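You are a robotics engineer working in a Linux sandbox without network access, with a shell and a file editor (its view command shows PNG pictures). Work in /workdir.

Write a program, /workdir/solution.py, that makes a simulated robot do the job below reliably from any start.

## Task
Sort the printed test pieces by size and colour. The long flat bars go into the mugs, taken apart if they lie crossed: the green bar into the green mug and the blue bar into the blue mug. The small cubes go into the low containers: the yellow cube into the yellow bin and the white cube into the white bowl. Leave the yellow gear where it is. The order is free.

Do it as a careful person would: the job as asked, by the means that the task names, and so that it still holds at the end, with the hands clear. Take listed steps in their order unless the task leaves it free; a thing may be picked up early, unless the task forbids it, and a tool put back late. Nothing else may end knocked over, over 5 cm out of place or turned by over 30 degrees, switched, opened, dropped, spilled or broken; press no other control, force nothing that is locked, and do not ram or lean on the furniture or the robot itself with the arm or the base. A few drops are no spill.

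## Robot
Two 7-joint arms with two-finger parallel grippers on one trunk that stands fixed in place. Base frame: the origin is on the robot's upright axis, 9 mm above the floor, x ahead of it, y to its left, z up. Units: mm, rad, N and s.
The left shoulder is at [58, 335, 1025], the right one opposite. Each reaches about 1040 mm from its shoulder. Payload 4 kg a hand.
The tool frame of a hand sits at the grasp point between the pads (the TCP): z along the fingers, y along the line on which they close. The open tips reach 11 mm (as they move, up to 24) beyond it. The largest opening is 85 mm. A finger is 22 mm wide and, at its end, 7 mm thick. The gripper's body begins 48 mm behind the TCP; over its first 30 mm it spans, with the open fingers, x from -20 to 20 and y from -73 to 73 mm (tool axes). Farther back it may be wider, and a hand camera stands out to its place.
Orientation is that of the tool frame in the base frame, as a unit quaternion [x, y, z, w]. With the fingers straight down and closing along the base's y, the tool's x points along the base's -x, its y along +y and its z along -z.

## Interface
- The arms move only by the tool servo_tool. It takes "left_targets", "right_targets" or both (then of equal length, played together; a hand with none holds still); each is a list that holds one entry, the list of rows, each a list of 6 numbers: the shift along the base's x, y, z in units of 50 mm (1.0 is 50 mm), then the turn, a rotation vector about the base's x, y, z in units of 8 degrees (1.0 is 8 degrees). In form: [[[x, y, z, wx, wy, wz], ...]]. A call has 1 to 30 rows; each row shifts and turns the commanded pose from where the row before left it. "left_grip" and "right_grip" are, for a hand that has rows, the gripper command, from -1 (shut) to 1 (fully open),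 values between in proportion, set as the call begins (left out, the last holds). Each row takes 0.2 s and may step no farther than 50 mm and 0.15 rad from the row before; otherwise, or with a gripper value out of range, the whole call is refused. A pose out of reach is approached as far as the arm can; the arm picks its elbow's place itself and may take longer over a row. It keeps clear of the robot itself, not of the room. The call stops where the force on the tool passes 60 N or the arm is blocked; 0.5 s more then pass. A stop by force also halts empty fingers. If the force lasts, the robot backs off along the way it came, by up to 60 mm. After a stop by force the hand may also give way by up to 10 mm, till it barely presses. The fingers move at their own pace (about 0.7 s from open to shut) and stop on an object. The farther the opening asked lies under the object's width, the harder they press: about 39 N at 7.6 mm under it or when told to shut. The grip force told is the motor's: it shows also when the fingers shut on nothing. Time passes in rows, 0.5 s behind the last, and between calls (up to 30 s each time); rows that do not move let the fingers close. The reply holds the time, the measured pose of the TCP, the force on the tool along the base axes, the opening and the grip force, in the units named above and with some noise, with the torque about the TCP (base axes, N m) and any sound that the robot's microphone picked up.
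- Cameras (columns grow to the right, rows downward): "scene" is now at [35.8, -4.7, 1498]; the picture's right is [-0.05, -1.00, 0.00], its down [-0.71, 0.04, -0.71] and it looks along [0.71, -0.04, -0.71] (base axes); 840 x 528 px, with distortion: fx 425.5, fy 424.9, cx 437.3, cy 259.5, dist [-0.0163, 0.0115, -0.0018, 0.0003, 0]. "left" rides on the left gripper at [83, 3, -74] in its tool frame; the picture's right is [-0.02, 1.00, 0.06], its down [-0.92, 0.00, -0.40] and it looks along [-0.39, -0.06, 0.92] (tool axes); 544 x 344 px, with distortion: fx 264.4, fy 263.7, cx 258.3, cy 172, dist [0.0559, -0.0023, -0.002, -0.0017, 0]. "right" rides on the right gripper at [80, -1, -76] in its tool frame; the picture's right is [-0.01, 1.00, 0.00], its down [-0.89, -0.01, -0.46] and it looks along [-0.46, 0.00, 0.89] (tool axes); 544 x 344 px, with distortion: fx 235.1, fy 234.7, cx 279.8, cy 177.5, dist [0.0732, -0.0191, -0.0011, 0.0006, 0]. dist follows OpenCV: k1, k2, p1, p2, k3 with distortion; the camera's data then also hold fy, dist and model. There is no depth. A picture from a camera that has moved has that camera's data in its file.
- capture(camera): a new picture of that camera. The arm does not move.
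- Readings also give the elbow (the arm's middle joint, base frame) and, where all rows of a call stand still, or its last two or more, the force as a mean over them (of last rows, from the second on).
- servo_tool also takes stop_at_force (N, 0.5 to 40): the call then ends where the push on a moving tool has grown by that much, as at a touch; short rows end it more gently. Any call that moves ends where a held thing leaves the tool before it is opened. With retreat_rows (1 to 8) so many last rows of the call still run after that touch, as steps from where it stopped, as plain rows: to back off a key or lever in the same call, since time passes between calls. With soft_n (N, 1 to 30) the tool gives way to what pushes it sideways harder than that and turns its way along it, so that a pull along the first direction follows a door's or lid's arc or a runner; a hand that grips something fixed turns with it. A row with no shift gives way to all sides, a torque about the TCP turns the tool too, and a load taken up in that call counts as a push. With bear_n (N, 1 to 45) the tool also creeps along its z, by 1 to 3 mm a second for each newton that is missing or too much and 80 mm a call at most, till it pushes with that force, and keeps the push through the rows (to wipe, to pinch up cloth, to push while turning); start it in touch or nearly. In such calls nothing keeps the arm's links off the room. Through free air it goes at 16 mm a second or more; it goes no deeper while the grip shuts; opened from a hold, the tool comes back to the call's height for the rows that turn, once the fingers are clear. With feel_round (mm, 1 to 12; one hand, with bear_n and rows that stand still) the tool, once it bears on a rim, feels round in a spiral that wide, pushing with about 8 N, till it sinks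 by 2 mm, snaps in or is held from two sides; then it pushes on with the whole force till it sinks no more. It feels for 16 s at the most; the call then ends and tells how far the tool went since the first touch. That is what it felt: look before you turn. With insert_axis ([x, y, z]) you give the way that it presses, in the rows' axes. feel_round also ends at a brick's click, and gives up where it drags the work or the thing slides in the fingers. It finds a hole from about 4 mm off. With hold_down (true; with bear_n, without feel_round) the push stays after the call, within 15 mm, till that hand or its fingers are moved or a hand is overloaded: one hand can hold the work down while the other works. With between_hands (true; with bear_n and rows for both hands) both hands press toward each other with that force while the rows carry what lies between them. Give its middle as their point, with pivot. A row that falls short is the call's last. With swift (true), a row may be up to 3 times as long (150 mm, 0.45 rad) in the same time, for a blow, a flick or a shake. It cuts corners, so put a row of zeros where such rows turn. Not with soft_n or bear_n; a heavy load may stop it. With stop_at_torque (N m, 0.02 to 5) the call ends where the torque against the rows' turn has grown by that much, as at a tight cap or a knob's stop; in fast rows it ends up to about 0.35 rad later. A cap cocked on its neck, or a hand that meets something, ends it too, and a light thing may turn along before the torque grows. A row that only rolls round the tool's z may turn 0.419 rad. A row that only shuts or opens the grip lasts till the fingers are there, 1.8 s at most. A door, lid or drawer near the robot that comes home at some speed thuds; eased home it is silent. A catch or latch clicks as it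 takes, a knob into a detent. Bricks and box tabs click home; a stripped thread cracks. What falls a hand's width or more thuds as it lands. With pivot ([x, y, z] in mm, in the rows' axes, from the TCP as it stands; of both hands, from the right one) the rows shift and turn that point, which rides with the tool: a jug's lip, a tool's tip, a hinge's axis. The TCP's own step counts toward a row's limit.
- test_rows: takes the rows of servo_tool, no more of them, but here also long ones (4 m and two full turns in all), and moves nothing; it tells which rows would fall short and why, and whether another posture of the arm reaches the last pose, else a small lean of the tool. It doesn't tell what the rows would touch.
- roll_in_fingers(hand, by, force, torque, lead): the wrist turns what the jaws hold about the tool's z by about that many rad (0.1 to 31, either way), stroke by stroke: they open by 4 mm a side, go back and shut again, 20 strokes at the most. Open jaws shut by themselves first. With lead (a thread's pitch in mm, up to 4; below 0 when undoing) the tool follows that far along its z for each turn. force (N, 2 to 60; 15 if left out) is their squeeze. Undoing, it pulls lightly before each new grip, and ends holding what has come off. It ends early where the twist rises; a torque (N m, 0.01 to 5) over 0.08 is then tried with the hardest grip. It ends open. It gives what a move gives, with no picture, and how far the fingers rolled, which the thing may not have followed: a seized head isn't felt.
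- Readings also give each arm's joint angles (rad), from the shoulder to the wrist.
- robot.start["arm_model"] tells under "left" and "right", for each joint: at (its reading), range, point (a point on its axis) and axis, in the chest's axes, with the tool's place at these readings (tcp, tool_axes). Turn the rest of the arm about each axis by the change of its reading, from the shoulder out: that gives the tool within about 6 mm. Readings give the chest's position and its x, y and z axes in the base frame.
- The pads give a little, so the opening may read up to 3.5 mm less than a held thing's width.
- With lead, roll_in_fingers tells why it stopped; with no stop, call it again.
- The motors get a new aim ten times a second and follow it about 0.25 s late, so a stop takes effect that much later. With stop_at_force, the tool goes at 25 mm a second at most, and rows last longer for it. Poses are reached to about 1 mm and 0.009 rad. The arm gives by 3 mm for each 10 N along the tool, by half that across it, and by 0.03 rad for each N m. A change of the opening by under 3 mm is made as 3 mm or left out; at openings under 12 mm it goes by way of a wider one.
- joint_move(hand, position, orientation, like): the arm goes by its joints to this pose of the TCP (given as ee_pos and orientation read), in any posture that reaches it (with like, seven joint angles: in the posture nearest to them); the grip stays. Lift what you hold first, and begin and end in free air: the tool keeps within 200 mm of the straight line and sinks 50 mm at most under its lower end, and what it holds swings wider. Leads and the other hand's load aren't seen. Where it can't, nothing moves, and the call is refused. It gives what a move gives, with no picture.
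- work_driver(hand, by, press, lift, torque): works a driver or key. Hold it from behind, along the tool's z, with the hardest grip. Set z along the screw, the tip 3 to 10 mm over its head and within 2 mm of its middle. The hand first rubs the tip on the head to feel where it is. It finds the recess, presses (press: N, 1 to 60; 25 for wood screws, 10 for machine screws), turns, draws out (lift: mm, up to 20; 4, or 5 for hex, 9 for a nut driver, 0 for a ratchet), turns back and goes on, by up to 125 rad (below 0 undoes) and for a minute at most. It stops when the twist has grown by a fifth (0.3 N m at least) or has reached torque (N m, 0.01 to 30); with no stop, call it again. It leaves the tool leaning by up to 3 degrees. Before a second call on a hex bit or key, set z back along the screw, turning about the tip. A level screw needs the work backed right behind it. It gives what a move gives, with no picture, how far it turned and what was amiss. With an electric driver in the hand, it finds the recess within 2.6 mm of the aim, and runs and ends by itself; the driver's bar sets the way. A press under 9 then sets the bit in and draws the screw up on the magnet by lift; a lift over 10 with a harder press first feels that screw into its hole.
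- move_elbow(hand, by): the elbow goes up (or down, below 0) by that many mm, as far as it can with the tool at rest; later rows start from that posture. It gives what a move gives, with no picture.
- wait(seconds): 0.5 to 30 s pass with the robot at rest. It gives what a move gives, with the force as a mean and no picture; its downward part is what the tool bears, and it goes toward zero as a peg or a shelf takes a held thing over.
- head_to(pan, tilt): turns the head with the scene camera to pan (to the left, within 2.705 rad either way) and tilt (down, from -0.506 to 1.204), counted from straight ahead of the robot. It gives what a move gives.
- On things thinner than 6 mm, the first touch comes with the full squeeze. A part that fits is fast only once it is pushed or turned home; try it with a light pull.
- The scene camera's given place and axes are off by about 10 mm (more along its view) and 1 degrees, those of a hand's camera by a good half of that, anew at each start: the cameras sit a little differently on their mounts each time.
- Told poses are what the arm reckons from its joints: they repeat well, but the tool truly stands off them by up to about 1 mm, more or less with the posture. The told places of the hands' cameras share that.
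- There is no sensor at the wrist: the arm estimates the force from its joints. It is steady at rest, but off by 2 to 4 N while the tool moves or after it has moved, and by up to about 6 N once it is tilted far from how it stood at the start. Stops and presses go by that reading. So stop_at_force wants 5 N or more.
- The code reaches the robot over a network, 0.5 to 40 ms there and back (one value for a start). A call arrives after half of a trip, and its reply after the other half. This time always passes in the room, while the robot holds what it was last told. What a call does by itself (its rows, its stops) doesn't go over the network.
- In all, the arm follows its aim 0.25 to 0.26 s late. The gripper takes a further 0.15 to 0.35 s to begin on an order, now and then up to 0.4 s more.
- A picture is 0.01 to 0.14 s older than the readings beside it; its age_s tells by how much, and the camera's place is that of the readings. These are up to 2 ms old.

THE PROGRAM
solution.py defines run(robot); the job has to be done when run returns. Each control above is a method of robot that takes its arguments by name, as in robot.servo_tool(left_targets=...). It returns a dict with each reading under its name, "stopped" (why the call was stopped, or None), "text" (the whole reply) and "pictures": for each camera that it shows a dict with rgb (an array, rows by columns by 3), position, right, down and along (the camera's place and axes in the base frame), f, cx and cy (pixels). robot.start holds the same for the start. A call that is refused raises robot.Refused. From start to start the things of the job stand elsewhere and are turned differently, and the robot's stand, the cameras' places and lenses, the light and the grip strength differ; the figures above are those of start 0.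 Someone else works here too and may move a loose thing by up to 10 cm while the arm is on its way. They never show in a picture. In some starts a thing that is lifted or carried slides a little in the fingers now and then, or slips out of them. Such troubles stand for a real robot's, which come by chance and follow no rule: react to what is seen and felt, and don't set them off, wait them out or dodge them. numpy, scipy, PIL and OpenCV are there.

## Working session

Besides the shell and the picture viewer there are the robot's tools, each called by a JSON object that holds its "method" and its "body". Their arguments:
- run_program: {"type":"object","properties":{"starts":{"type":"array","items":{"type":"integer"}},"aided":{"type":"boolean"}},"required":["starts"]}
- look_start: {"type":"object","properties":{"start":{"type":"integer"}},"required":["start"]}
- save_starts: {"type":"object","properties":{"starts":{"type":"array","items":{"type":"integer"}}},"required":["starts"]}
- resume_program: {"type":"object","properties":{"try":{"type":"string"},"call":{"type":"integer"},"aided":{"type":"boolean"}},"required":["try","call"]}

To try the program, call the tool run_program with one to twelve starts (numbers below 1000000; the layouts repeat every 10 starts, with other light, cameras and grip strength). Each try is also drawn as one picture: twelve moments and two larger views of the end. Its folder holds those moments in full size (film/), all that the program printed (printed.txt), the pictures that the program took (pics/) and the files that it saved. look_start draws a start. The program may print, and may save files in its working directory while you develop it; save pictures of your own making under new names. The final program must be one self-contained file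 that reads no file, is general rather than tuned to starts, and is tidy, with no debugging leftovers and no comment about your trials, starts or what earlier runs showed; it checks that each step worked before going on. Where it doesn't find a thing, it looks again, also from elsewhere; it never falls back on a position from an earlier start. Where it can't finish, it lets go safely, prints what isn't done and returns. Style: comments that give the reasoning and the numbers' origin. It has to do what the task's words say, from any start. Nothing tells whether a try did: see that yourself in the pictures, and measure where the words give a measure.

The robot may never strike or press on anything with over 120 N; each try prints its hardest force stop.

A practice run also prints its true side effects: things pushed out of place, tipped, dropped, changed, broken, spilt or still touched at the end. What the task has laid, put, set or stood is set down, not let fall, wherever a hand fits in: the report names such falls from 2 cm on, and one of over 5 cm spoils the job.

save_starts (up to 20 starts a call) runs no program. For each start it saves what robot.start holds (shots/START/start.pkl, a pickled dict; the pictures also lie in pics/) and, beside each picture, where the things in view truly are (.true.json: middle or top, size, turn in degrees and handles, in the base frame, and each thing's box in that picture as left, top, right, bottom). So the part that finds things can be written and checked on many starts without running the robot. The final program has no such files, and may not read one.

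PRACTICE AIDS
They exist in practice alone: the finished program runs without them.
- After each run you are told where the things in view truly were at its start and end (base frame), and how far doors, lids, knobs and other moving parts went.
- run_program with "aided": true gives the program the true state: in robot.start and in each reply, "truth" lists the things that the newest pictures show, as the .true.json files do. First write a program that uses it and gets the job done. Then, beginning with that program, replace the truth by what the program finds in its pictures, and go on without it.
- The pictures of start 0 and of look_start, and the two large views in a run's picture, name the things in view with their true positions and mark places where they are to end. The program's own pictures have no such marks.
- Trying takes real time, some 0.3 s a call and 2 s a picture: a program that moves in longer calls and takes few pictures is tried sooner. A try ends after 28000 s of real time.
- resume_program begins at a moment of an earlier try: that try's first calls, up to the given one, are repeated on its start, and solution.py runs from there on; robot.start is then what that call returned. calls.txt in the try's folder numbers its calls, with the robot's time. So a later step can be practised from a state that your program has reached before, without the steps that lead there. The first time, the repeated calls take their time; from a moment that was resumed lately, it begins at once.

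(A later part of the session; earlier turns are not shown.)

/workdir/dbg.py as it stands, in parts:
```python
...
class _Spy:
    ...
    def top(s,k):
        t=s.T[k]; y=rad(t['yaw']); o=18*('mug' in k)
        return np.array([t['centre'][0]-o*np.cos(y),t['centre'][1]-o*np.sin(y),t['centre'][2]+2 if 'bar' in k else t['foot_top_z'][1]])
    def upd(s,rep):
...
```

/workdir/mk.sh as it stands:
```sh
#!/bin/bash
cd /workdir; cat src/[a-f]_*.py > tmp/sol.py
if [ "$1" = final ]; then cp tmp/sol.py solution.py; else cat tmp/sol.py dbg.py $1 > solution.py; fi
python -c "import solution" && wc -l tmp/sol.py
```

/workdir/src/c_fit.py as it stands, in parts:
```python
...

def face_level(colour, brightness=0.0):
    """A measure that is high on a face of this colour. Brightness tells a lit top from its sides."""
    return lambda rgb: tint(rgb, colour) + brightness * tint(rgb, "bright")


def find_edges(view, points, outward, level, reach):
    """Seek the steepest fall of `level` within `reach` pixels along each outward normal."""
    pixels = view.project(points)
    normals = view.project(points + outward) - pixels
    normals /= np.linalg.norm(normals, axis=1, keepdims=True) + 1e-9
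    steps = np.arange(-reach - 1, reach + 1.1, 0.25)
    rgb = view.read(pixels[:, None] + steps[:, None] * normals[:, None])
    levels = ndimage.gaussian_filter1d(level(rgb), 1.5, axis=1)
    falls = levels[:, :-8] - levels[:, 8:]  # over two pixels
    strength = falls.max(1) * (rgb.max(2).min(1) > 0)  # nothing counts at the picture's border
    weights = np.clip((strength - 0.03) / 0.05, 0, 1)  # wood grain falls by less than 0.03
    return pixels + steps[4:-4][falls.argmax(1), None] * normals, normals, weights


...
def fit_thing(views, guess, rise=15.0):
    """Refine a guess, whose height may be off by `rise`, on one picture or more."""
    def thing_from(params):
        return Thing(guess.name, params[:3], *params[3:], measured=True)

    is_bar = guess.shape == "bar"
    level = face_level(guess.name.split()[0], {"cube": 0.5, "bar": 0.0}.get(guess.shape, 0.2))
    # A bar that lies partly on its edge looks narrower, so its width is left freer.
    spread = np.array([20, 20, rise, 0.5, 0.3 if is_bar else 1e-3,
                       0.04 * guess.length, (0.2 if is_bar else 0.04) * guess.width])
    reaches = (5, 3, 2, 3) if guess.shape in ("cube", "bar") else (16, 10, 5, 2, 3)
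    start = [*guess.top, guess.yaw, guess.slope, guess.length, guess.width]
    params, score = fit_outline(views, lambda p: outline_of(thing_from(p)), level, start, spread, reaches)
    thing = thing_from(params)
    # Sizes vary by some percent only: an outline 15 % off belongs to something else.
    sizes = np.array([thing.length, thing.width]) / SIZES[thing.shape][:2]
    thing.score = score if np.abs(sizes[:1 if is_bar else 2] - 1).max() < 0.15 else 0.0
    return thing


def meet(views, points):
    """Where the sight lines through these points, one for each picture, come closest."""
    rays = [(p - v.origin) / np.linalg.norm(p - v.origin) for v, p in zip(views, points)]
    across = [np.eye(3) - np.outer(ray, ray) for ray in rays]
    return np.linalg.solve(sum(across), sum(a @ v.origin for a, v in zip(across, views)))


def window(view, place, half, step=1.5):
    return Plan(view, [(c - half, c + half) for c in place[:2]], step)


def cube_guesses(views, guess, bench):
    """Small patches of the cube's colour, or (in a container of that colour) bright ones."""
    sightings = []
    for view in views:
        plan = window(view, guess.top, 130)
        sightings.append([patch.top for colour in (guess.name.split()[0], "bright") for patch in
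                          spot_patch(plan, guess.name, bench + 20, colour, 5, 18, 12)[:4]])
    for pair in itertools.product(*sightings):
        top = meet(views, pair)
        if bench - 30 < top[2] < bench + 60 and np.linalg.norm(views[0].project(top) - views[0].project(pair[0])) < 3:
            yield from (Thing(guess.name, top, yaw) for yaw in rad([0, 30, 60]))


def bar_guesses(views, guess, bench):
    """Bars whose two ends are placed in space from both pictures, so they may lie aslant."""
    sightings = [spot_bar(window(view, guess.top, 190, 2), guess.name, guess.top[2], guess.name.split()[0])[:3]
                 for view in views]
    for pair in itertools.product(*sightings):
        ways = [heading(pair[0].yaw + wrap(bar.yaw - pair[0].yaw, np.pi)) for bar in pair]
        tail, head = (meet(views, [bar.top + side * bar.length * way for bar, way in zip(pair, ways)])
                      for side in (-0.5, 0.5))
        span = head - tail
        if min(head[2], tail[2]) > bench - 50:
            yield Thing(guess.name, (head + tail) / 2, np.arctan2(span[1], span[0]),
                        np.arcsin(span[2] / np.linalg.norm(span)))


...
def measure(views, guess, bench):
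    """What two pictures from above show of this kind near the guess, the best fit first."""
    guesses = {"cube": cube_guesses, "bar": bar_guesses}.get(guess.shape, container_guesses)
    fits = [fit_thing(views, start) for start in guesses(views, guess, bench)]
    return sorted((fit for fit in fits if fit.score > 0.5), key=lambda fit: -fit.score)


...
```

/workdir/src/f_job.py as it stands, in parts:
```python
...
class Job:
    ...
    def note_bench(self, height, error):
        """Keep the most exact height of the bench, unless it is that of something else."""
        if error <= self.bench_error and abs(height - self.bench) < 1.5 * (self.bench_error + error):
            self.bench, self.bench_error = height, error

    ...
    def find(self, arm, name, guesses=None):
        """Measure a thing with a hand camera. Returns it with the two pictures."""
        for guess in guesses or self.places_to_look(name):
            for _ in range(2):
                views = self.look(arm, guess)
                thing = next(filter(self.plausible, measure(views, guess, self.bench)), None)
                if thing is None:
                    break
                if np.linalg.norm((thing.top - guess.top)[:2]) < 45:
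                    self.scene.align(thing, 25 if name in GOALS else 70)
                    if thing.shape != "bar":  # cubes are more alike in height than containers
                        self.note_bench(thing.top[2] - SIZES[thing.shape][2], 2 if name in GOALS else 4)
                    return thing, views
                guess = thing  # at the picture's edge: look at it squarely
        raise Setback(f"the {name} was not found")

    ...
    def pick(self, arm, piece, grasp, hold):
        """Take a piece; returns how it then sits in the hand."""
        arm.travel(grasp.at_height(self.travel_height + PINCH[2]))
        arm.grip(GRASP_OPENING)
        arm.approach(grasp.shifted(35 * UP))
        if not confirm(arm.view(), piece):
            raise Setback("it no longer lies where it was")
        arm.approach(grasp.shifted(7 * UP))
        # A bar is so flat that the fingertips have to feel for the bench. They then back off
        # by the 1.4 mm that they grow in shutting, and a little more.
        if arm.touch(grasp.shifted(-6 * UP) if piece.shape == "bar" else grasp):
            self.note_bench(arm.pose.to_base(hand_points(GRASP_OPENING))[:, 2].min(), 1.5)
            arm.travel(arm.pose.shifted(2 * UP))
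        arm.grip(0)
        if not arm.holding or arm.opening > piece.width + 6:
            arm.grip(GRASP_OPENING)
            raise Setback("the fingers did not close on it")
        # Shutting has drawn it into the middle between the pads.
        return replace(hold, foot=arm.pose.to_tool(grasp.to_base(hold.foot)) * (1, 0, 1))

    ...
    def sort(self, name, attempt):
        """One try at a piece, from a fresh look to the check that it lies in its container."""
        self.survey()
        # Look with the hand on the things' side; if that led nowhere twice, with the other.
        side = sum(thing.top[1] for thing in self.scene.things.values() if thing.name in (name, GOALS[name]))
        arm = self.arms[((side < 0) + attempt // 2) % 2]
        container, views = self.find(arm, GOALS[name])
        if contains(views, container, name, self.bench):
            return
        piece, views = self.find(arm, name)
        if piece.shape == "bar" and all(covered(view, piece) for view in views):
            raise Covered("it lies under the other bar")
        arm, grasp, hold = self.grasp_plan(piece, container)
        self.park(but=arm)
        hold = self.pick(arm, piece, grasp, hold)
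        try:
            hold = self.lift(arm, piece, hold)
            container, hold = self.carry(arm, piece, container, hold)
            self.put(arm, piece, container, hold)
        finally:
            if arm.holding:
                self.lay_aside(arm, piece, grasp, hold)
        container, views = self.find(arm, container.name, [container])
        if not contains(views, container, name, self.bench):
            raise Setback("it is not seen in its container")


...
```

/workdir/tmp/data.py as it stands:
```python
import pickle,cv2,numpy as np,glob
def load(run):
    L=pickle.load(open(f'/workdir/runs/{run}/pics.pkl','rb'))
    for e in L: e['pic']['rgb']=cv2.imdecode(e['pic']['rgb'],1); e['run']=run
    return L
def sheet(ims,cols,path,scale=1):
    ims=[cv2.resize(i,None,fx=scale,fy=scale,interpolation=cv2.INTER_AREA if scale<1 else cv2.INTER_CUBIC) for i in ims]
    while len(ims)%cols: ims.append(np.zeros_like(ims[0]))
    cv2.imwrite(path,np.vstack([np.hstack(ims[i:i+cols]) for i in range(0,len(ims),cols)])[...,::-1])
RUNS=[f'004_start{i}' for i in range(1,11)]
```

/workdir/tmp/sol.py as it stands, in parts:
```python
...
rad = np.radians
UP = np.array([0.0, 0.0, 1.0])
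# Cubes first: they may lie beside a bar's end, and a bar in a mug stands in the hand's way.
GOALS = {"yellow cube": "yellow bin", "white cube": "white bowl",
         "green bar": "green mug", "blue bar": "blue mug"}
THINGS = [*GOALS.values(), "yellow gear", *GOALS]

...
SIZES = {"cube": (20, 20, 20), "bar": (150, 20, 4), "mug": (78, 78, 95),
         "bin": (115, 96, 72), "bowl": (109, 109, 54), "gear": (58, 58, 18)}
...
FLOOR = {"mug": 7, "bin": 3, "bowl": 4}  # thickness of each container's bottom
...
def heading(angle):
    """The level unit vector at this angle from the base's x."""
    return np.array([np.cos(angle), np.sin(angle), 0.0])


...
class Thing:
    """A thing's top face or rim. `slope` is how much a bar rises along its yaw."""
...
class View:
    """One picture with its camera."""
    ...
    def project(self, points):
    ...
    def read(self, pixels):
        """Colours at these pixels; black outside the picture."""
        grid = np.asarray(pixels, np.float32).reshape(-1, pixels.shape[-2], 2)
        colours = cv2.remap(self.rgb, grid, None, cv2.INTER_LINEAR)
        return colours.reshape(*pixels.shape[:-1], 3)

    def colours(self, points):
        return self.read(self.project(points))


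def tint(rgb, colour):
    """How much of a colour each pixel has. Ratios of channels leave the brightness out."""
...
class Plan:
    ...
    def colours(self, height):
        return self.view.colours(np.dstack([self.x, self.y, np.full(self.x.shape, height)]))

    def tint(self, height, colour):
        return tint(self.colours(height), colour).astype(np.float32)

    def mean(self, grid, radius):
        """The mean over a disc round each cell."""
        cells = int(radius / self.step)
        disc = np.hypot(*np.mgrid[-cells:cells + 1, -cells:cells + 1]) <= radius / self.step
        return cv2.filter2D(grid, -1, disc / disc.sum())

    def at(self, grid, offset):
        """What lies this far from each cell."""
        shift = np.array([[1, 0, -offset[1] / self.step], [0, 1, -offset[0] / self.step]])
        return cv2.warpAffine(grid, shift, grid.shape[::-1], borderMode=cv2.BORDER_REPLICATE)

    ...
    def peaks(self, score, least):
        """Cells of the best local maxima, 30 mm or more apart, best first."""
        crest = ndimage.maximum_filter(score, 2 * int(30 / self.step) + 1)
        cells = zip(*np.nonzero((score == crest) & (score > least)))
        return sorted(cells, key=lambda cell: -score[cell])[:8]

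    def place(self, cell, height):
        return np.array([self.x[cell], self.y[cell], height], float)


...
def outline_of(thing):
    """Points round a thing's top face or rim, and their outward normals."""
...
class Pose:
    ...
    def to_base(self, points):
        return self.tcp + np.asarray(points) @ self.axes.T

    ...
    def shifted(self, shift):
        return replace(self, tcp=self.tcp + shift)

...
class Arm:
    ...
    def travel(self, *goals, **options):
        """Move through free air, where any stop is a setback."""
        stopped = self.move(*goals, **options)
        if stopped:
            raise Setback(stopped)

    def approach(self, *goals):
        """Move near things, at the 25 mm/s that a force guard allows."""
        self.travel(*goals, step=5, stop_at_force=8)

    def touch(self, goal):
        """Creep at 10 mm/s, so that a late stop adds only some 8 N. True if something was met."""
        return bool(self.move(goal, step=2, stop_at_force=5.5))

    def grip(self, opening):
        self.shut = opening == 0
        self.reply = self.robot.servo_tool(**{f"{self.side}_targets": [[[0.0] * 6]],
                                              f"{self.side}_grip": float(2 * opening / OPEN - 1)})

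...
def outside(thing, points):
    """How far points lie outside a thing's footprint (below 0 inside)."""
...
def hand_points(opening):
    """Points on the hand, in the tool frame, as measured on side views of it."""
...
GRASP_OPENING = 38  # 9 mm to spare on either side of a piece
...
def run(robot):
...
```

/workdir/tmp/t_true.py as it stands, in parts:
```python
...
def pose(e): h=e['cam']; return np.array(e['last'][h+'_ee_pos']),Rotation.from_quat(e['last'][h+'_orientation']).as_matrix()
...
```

View /workdir/runs/006_start0/film.png

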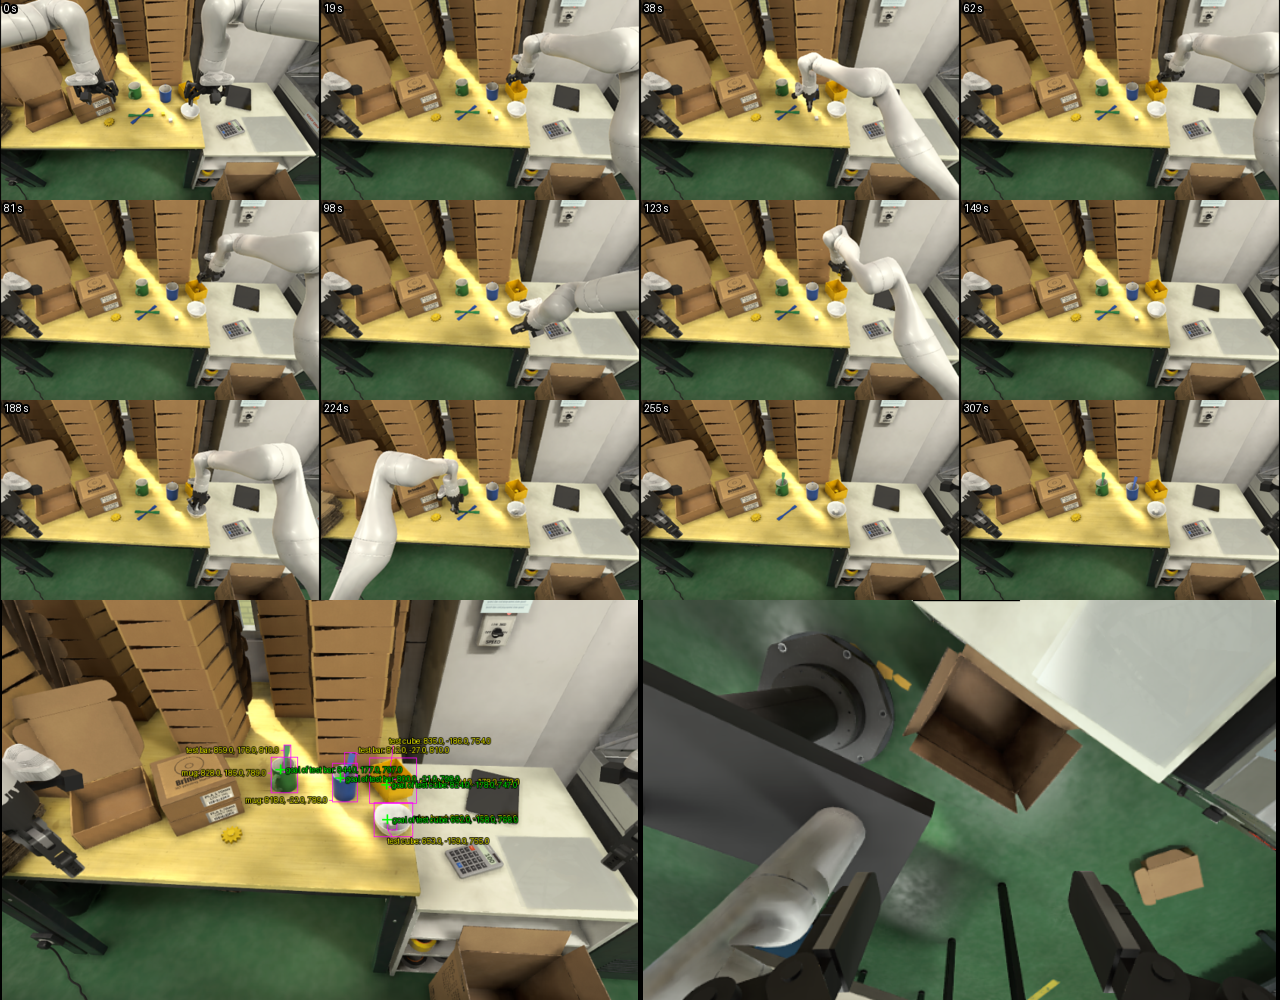

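```bash
cd /workdir && cat > tmp/rec.py <<'EOF'
import pickle,cv2,numpy as np,glob,sys,os
from sol import *
from data import sheet
np.set_printoptions(precision=1,suppress=True,linewidth=200)
K=['gbar','gmug','bbar','bmug','ycube','bin','wcube','bowl','gear']
N=dict(zip(["green bar","green mug","blue bar","blue mug","yellow cube","yellow bin","white cube","white bowl","yellow gear"],K))
class Rec:
    def __init__(s,run):
        s.run=os.path.basename(run.rstrip('/')); s.pics,s.calls=pickle.load(open(f'/workdir/runs/{s.run}/rec.pkl','rb'))
    def rgb(s,i): return cv2.imdecode(s.pics[i]['pic']['rgb'],1)
    def view(s,i,o=None,a=None):
        v=View({**s.pics[i]['pic'],'rgb':s.rgb(i)}); v.id=i
        if o is not None: v.origin,v.axes=o,a
        return v
    def each(s,kind,f=lambda t,m:True):
        for n,vs,t,more in s.calls:
            t=Thing(**{k:v for k,v in t.items() if k in Thing.__dataclass_fields__})
            if n==kind and f(t,more): yield [s.view(*v) for v in vs],t,more
    def true(s,i,name):
        T=s.pics[i]['T']
        if not T: return None
        k=N[name]; t=T[k]; y=rad(t['yaw']); o=18*('mug' in k)
        return Thing(name,np.array([t['centre'][0]-o*np.cos(y),t['centre'][1]-o*np.sin(y),t['centre'][2]+2 if 'bar' in k else t['foot_top_z'][1]]),y+(k=='bin')*np.pi/2)
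def recs(*pats): return (Rec(r) for p in pats for r in sorted(glob.glob('/workdir/runs/'+p)) if os.path.exists(r+'/rec.pkl'))
def crop(v,p,half=40,sc=3,things=(),label=None):
    c=np.rint(v.project(p)).astype(int)
    M=np.array([[sc,0,sc*(half-c[0])],[0,sc,sc*(half-c[1])]],float)
    im=np.clip(cv2.warpAffine(v.rgb,M,(int(2*half*sc),)*2,flags=cv2.INTER_CUBIC),0,255).astype(np.uint8)
    for t in things:
        for u in v.project(outline_of(t)[0] if isinstance(t,Thing) else t): cv2.circle(im,tuple(np.rint((u-c+half)*sc).astype(int).tolist()),1,(255,0,0),-1)
    if label: cv2.putText(im,label,(2,12),0,0.4,(255,0,255),1)
    return im
EOF
cd tmp && python - <<'EOF'
from rec import *
r=Rec('006_start0'); ims=[]
for V,g,m in r.each('measure',lambda t,m:t.shape=='cube'):
    t=r.true(V[0].id,g.name)
    if np.linalg.norm((t.top-g.top)[:2])<60:
        ims+=[crop(v,t.top,35,3,label=str(v.id)) for v in V]
sheet(ims,6,'a.png')
EOF
```

```text
(no output)
```

View /workdir/tmp/a.png

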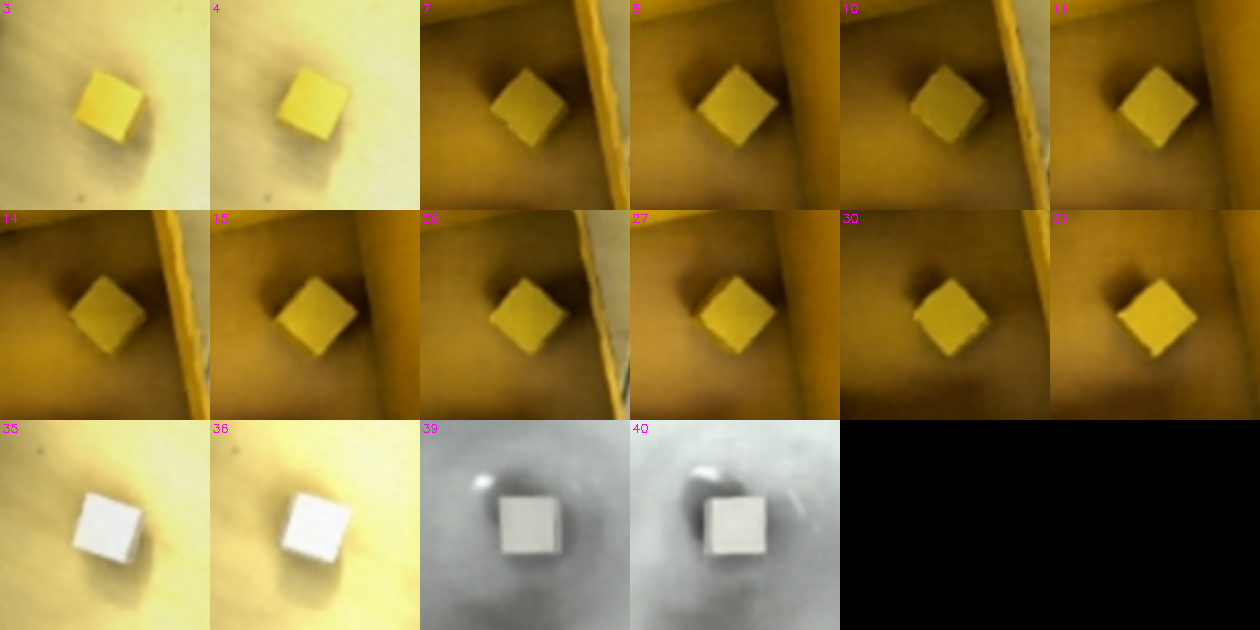

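```bash
cd /workdir && grep "^   servo\|^   joint" runs/006_start0/log.txt | awk '$3<152' | sed 's/F \[[^]]*\]//' | cut -c9-170
```

```text
 l 7.5 24  [ 326.5  450.4 1080.3] [-30.   0.]  w 85.1 [-1.  -0.  -0.5  1.8 -0.   1.4  1. ]  
 r 12.8 24  [ 328.  -449.8 1079.4] [30.  0.]  w 85.1 [-0.6 -0.  -0.1  1.8 -0.   1.4  1. ]  
 r 17.2 15  [ 749.3 -230.4  920.5] [12. 22.]  w 85.1 [ 0.   0.8 -0.2  1.2  0.1  0.8 -0. ]  
 r 18.5 3  [ 734.8 -160.2  920.7] [12. 22.]  w 85.1 [ 0.2  0.8 -0.1  1.2  0.1  0.8 -0.1]  
 r 20.8 5  [610.  -80.7 913.6] [29. 22.]  w 85.1 [ 0.3  0.6 -0.2  1.6  0.2  0.6 -0. ]  
 r 21.9 3  [569.3  -4.5 913.3] [29. 22.]  w 85.1 [ 0.5  0.6 -0.2  1.6  0.2  0.6 -0.2]  
 r 26.4 11  [664.4   0.5 908.5] [91.  0.]  w 85.1 [ 0.4  1.1 -0.4  0.5  0.4  1.6  1. ]  
 r 27.7 1 {'right_grip': -0.1} [664.3   0.7 908.7] [91.  0.]  w 38.4 [ 0.4  1.1 -0.4  0.5  0.4  1.6  1. ]  
 r 32.4 21 {'stop_at_force': 8} [664.1   0.6 804.7] [91.  0.]  w 38.4 [ 0.4  1.2 -0.4  0.7  0.4  1.3  1. ]  
 r 34.2 6 {'stop_at_force': 8} [665.4  -0.4 776. ] [91.  0.]  w 38.4 [ 0.4  1.2 -0.4  0.7  0.4  1.3  1. ]  
 r 35.5 4 {'stop_at_force': 5.5} [665.7  -0.1 769.7] [91.  0.]  w 38.4 [ 0.4  1.2 -0.4  0.7  0.4  1.3  1. ]  
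 r 36.8 1 {'right_grip': -1.0} [666.1   0.1 769.6] [91. -0.]  w 20.1 [ 0.4  1.2 -0.4  0.7  0.4  1.3  0.9]  
 r 37.9 3  [665.8  -0.2 790. ] [91. -0.]  w 20.1 [ 0.4  1.2 -0.4  0.7  0.4  1.3  1. ]  
 r 39.6 6  [665.7   0.2 909.4] [91. -0.]  w 20.1 [ 0.4  1.1 -0.4  0.4  0.4  1.6  1. ]  
 r 43.1 14  [ 765.1 -191.3  908.5] [11. 22.]  w 20.1 [ 0.1  0.8 -0.2  1.1  0.2  0.8 -0.1]  
 r 45.7 7  [ 823.8 -191.   907.9] [-30.  20.]  w 20.1 [ 0.3  1.2  0.1  0.4  0.2  1.4 -0.8]  
 r 51.6 27 {'stop_at_force': 8} [ 839.1 -186.7  782.5] [-30.  20.]  w 20.1 [ 0.3  1.3  0.1  0.4  0.2  1.2 -0.9]  
 r 53.6 6 {'stop_at_force': 5.5} [ 838.5 -187.   777.7] [-30.  20.]  w 20.1 [ 0.3  1.3  0.1  0.5  0.2  1.1 -0.9]  STOP stopped in row 6 (right hand): the force on
 r 54.3 1  [ 838.3 -187.   778.3] [-30.  20.]  w 20.1 [ 0.3  1.3  0.1  0.5  0.2  1.1 -0.9]  
 r 55.4 1 {'right_grip': -0.4} [ 838.6 -186.9  779.3] [-30.  20.]  w 24.7 [ 0.3  1.3  0.1  0.5  0.2  1.1 -0.9]  
 r 56.9 5  [ 838.6 -186.9  809.3] [-30.  20.]  w 24.7 [ 0.3  1.3  0.1  0.4  0.2  1.2 -0.8]  
 r 58.5 5  [ 822.9 -191.6  906.5] [-30.  20.]  w 24.7 [ 0.3  1.2  0.1  0.4  0.2  1.3 -0.8]  
 r 60.0 1 {'right_grip': 1.0} [ 823.  -191.4  907.5] [-30.  20.]  w 85.1 [ 0.3  1.2  0.1  0.4  0.2  1.3 -0.8]  
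 r 62.0 7  [ 771.9 -224.9  906.3] [11. 22.]  w 85.1 [ 0.   0.8 -0.2  1.1  0.2  0.8 -0.1]  
 r 63.1 2  [ 757.8 -157.7  905.8] [11. 22.]  w 85.1 [ 0.2  0.8 -0.2  1.1  0.2  0.8 -0.2]  
 r 68.2 16  [ 328.3 -449.7 1080.7] [30.  0.]  w 85.1 [-0.6 -0.  -0.2  1.8 -0.   1.4  1. ]  
 r 73.2 15  [ 764.4 -232.9  907. ] [11. 22.]  w 85.1 [ 0.   0.8 -0.2  1.1  0.1  0.8 -0. ]  
 r 75.1 3  [ 750.5 -163.   906.9] [11. 22.]  w 85.1 [ 0.2  0.8 -0.1  1.2  0.2  0.8 -0.2]  
 r 77.6 7  [830.6  39.6 903.8] [29. 34.]  w 85.1 [ 0.4  1.1 -0.2  0.7  0.2  0.8 -0. ]  
 r 78.9 3  [787.3 118.3 904.8] [29. 34.]  w 85.1 [ 0.5  1.1 -0.1  0.7  0.2  0.8 -0.2]  
 r 81.5 10  [ 770.5 -224.7  906.3] [12. 22.]  w 85.1 [ 0.   0.8 -0.2  1.1  0.2  0.8 -0. ]  
 r 82.5 2  [ 757.7 -157.5  906.2] [11. 22.]  w 85.1 [ 0.2  0.8 -0.1  1.1  0.2  0.8 -0.2]  
 r 84.9 5  [ 597.9 -221.7  906.3] [16. 22.]  w 85.1 [ 0.   0.5 -0.2  1.8  0.2  0.5 -0. ]  
 r 86.8 3  [ 575.8 -147.   905.6] [16. 22.]  w 85.1 [ 0.3  0.5 -0.1  1.8  0.2  0.5 -0.3]  
 r 89.4 10  [793.6 102.3 904. ] [33. 32.]  w 85.1 [ 0.5  1.1 -0.2  0.6  0.2  0.9 -0. ]  
 r 90.3 2  [760.3 154.3 904.6] [33. 32.]  w 85.1 [ 0.6  1.1 -0.2  0.6  0.2  0.9 -0.1]  
 r 92.3 7  [759.2 -84.5 906.4] [22. 22.]  w 85.1 [ 0.2  0.9 -0.2  1.   0.2  0.9 -0.1]  
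 r 93.4 2  [736.6 -26.1 905.5] [22. 22.]  w 85.1 [ 0.3  0.9 -0.2  1.   0.2  0.9 -0.2]  
 r 96.7 10  [ 468.4 -234.   906.3] [20. 22.]  w 85.1 [-0.1  0.3 -0.3  2.2  0.1  0.3  0. ]  
 r 97.9 3  [ 437.8 -149.3  906.1] [20. 22.]  w 85.1 [ 0.4  0.2 -0.1  2.2  0.3  0.3 -0.4]  
 r 99.8 7  [ 632.9 -229.8  905.2] [15. 22.]  w 85.1 [-0.   0.6 -0.3  1.7  0.2  0.5 -0.1]  
 r 101.0 3  [ 610.  -143.4  906.5] [15. 22.]  w 85.1 [ 0.2  0.5 -0.2  1.7  0.2  0.5 -0.3]  
 r 103.0 6  [ 800.1 -227.7  905.6] [11. 22.]  w 85.1 [ 0.   0.9 -0.2  1.   0.2  0.9 -0. ]  
 r 104.2 3  [ 782.  -140.   906.6] [11. 22.]  w 85.1 [ 0.2  0.9 -0.2  1.   0.2  0.9 -0.2]  
 r 107.8 7  [ 837.9 -186.7  907.9] [-31.  28.]  w 85.1 [ 0.4  1.1  0.2  0.6  0.2  1.1 -0.9]  
 r 109.7 1 {'right_grip': -0.1} [ 838.  -187.2  908.4] [-31.  28.]  w 38.0 [ 0.4  1.1  0.2  0.6  0.2  1.1 -0.9]  
 r 114.6 22 {'stop_at_force': 8} [ 838.1 -187.4  802.1] [-31.  28.]  w 38.0 [ 0.4  1.2  0.2  0.7  0.2  0.9 -1. ]  
 r 116.3 6 {'stop_at_force': 8} [ 840.2 -186.7  779.8] [-31.  28.]  w 37.6 [ 0.4  1.2  0.2  0.7  0.2  0.9 -1. ]  
 r 117.5 7 {'stop_at_force': 5.5} [ 840.2 -186.5  779.4] [-31.  28.]  w 38.0 [ 0.4  1.2  0.2  0.7  0.2  0.9 -1. ]  STOP stopped in row 3 (right hand): the force o
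 r 118.4 1  [ 839.6 -186.9  781.3] [-31.  28.]  w 38.0 [ 0.4  1.2  0.2  0.7  0.2  0.9 -1. ]  
 r 119.5 1 {'right_grip': -1.0} [ 839.7 -186.9  781.2] [-31.  28.]  w 20.5 [ 0.4  1.2  0.2  0.7  0.2  0.9 -1. ]  
 r 121.4 3  [ 839.8 -186.9  800.7] [-31.  28.]  w 20.1 [ 0.4  1.2  0.2  0.7  0.2  0.9 -1. ]  
 r 123.1 6  [ 839.1 -187.3  920.3] [-31.  28.]  w 20.1 [ 0.4  1.1  0.2  0.5  0.2  1.2 -0.9]  
 r 125.2 8  [ 763.5 -192.4  906.2] [12. 22.]  w 20.1 [ 0.1  0.8 -0.2  1.1  0.2  0.8 -0.1]  
 r 128.0 8  [ 815.8 -186.5  922.1] [-36.  22.]  w 20.1 [ 0.3  1.1  0.2  0.4  0.2  1.3 -0.9]  
 r 133.9 27 {'stop_at_force': 8} [ 829.1 -182.3  794. ] [-36.  22.]  w 20.1 [ 0.4  1.3  0.2  0.5  0.2  1.1 -1. ]  
 r 135.4 5 {'stop_at_force': 5.5} [ 829.  -181.7  784.5] [-37.  22.]  w 20.1 [ 0.3  1.3  0.2  0.5  0.1  1.1 -1. ]  
 r 136.5 1 {'right_grip': -0.4} [ 829.  -181.7  784.4] [-37.  22.]  w 24.7 [ 0.3  1.3  0.2  0.5  0.1  1.1 -1. ]  
 r 138.0 5  [ 829.6 -182.   814.7] [-37.  22.]  w 24.7 [ 0.3  1.3  0.2  0.5  0.1  1.2 -1. ]  
 r 139.5 5  [ 818.1 -185.   907.4] [-37.  22.]  w 24.7 [ 0.3  1.2  0.2  0.4  0.1  1.3 -0.9]  
 r 140.9 1 {'right_grip': 1.0} [ 818.3 -185.1  907.6] [-37.  22.]  w 85.1 [ 0.3  1.2  0.2  0.4  0.1  1.3 -0.9]  
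 r 143.0 8  [ 771.  -223.7  907. ] [12. 22.]  w 85.1 [ 0.1  0.8 -0.2  1.1  0.2  0.8 -0. ]  
 r 143.9 2  [ 757.1 -157.5  906.1] [11. 22.]  w 85.1 [ 0.2  0.8 -0.1  1.1  0.2  0.8 -0.2]  
 r 149.1 16  [ 327.5 -449.5 1079.6] [30.  0.]  w 85.1 [-0.6 -0.  -0.2  1.8 -0.   1.4  1. ]  
```

```bash
cd /workdir && cat > tmp/ed.py <<'EOF'
def sub(f,a,b,n=1):
    f='/workdir/src/'+f if '/' not in f else f
    s=open(f).read(); assert a in s,(f,a); open(f,'w').write(s.replace(a,b,n))
def between(f,a,b,new):
    f='/workdir/src/'+f
    s=open(f).read(); i=s.index(a); j=s.index(b,i+1) if b else len(s); open(f,'w').write(s[:i]+new+s[j:])
EOF
cd tmp && python - <<'EOF'
from ed import *
between('c_fit.py','def cube_guesses','def bar_guesses','''def spot_square(plan, name, height):
    """Squares of a cube's size. Only their edges count, which show on any ground."""
    shade = plan.mean(face_level(name)(plan.colours(height)).astype(np.float32), 2)

    def edge(yaw):
        out, along = heading(yaw), heading(yaw + np.pi / 2)
        return np.clip(np.mean([plan.at(shade, 7.5 * out + s * along) - plan.at(shade, 13.5 * out + s * along)
                                for s in (-7, 0, 7)], 0), -0.3, 0.3)

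    yaws = rad(np.arange(0, 90, 15))
    scores = np.array([np.sort([edge(yaw + rad(side)) for side in (0, 90, 180, 270)], 0)[:3].mean(0) for yaw in yaws])
    return [Thing(name, plan.place(cell, height), yaws[scores[(slice(None), *cell)].argmax()])
            for cell in plan.peaks(scores.max(0), 0.025)]


def cube_guesses(views, guess, bench):
    """Squares whose sight lines meet, at about the height of the bench."""
    sightings = [spot_square(window(view, guess.top, 130), guess.name, bench + 20) for view in views]
    for first, second in itertools.product(*sightings):
        top = meet(views, (first.top, second.top))
        miss = np.linalg.norm(views[0].project(top) - views[0].project(first.top))
        if bench - 20 < top[2] < bench + 60 and miss < 3:
            yield from (Thing(guess.name, top, first.yaw + rad(turn)) for turn in (0, 30, 60))


''')
between('c_fit.py','def face_level','def find_edges','''def face_level(name):
    """A measure that is high on a thing's top face or rim, and falls at its edge.

    Brightness helps where the ground has the same colour; the bars are darker than theirs.
    """
    colour, shape = name.split()
    brightness = {"cube": 0.5, "bar": 0.0}.get(shape, 0.2)
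    return lambda rgb: tint(rgb, colour) + brightness * tint(rgb, "bright")


''')
sub('c_fit.py','''    level = face_level(guess.name.split()[0], {"cube": 0.5, "bar": 0.0}.get(guess.shape, 0.2))
''','''    level = face_level(guess.name)
''')
between('f_job.py','        arm.approach(grasp.shifted(7 * UP))','        arm.grip(0)','''        arm.approach(grasp.shifted(7 * UP))
        # The fingertips feel for the bench, and back off: to a cube's upper half, or for a
        # bar by just over the 1.4 mm that they grow in shutting.
        back = 2 if piece.shape == "bar" else 9
        if arm.touch(grasp.shifted(-(back + 6) * UP)):
            self.note_bench(arm.pose.to_base(hand_points(GRASP_OPENING))[:, 2].min(), 1)
            arm.travel(arm.pose.shifted(np.clip(grasp.tcp[2] + 6 - arm.pose.tcp[2], 2, back) * UP))
''')
sub('f_job.py','''                    if thing.shape != "bar":  # cubes are more alike in height than containers
                        self.note_bench(thing.top[2] - SIZES[thing.shape][2], 2 if name in GOALS else 4)
''','''                    if thing.shape in FLOOR:
                        self.note_bench(thing.top[2] - SIZES[thing.shape][2], 5)
''')
sub('f_job.py','''        if piece.shape == "bar" and all(''','''        if piece.shape == "cube" and outside(container, piece.top) < -8:
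            return
        if piece.shape == "bar" and all(''')
EOF
cd .. && ./mk.sh && cd tmp && cat > t_meas.py <<'EOF'
from rec import *
import time
shape=sys.argv[1]
for r in recs(*sys.argv[2:]):
    for V,g,m in r.each('measure',lambda t,m:t.shape==shape):
        t=r.true(V[0].id,g.name); t0=time.time(); F=measure(V,g,*m); d=np.linalg.norm((t.top-g.top)[:2])
        if d<100 or F: print(r.run,V[0].id,g.name,'d %.0f'%d,[(round(f.score,2),f.top-t.top) for i,f in enumerate(F) if i==0 or np.linalg.norm(f.top-F[0].top)>15],'%.1fs'%(time.time()-t0))
EOF
python t_meas.py cube 006*
```

```text
1165 tmp/sol.py
006_start0 3 yellow cube d 20 [(0.89, array([ 0.6, -0. , -5.1]))] 0.2s
006_start0 7 yellow cube d 27 [(0.71, array([ 0.3, -1. , -3. ]))] 0.3s
006_start0 10 yellow cube d 27 [(0.67, array([ 0.4, -0.8, -0.7]))] 0.2s
006_start0 14 yellow cube d 27 [(0.73, array([-0.3, -0.6, -3.5]))] 0.3s
006_start0 26 yellow cube d 24 [(0.78, array([-0.3, -0.5, -4.7]))] 0.3s
006_start0 30 yellow cube d 13 [(0.79, array([-1.4, -0.9, -2.4]))] 0.3s
006_start0 33 white cube d 124 [(1.0, array([-0.8, -0.6, -2.1]))] 0.5s
006_start0 35 white cube d 2 [(0.98, array([-0.1, -0.4, -2.5]))] 4.2s
006_start0 39 white cube d 1 [(0.94, array([ 0.7, -1. , -6. ]))] 0.3s
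```

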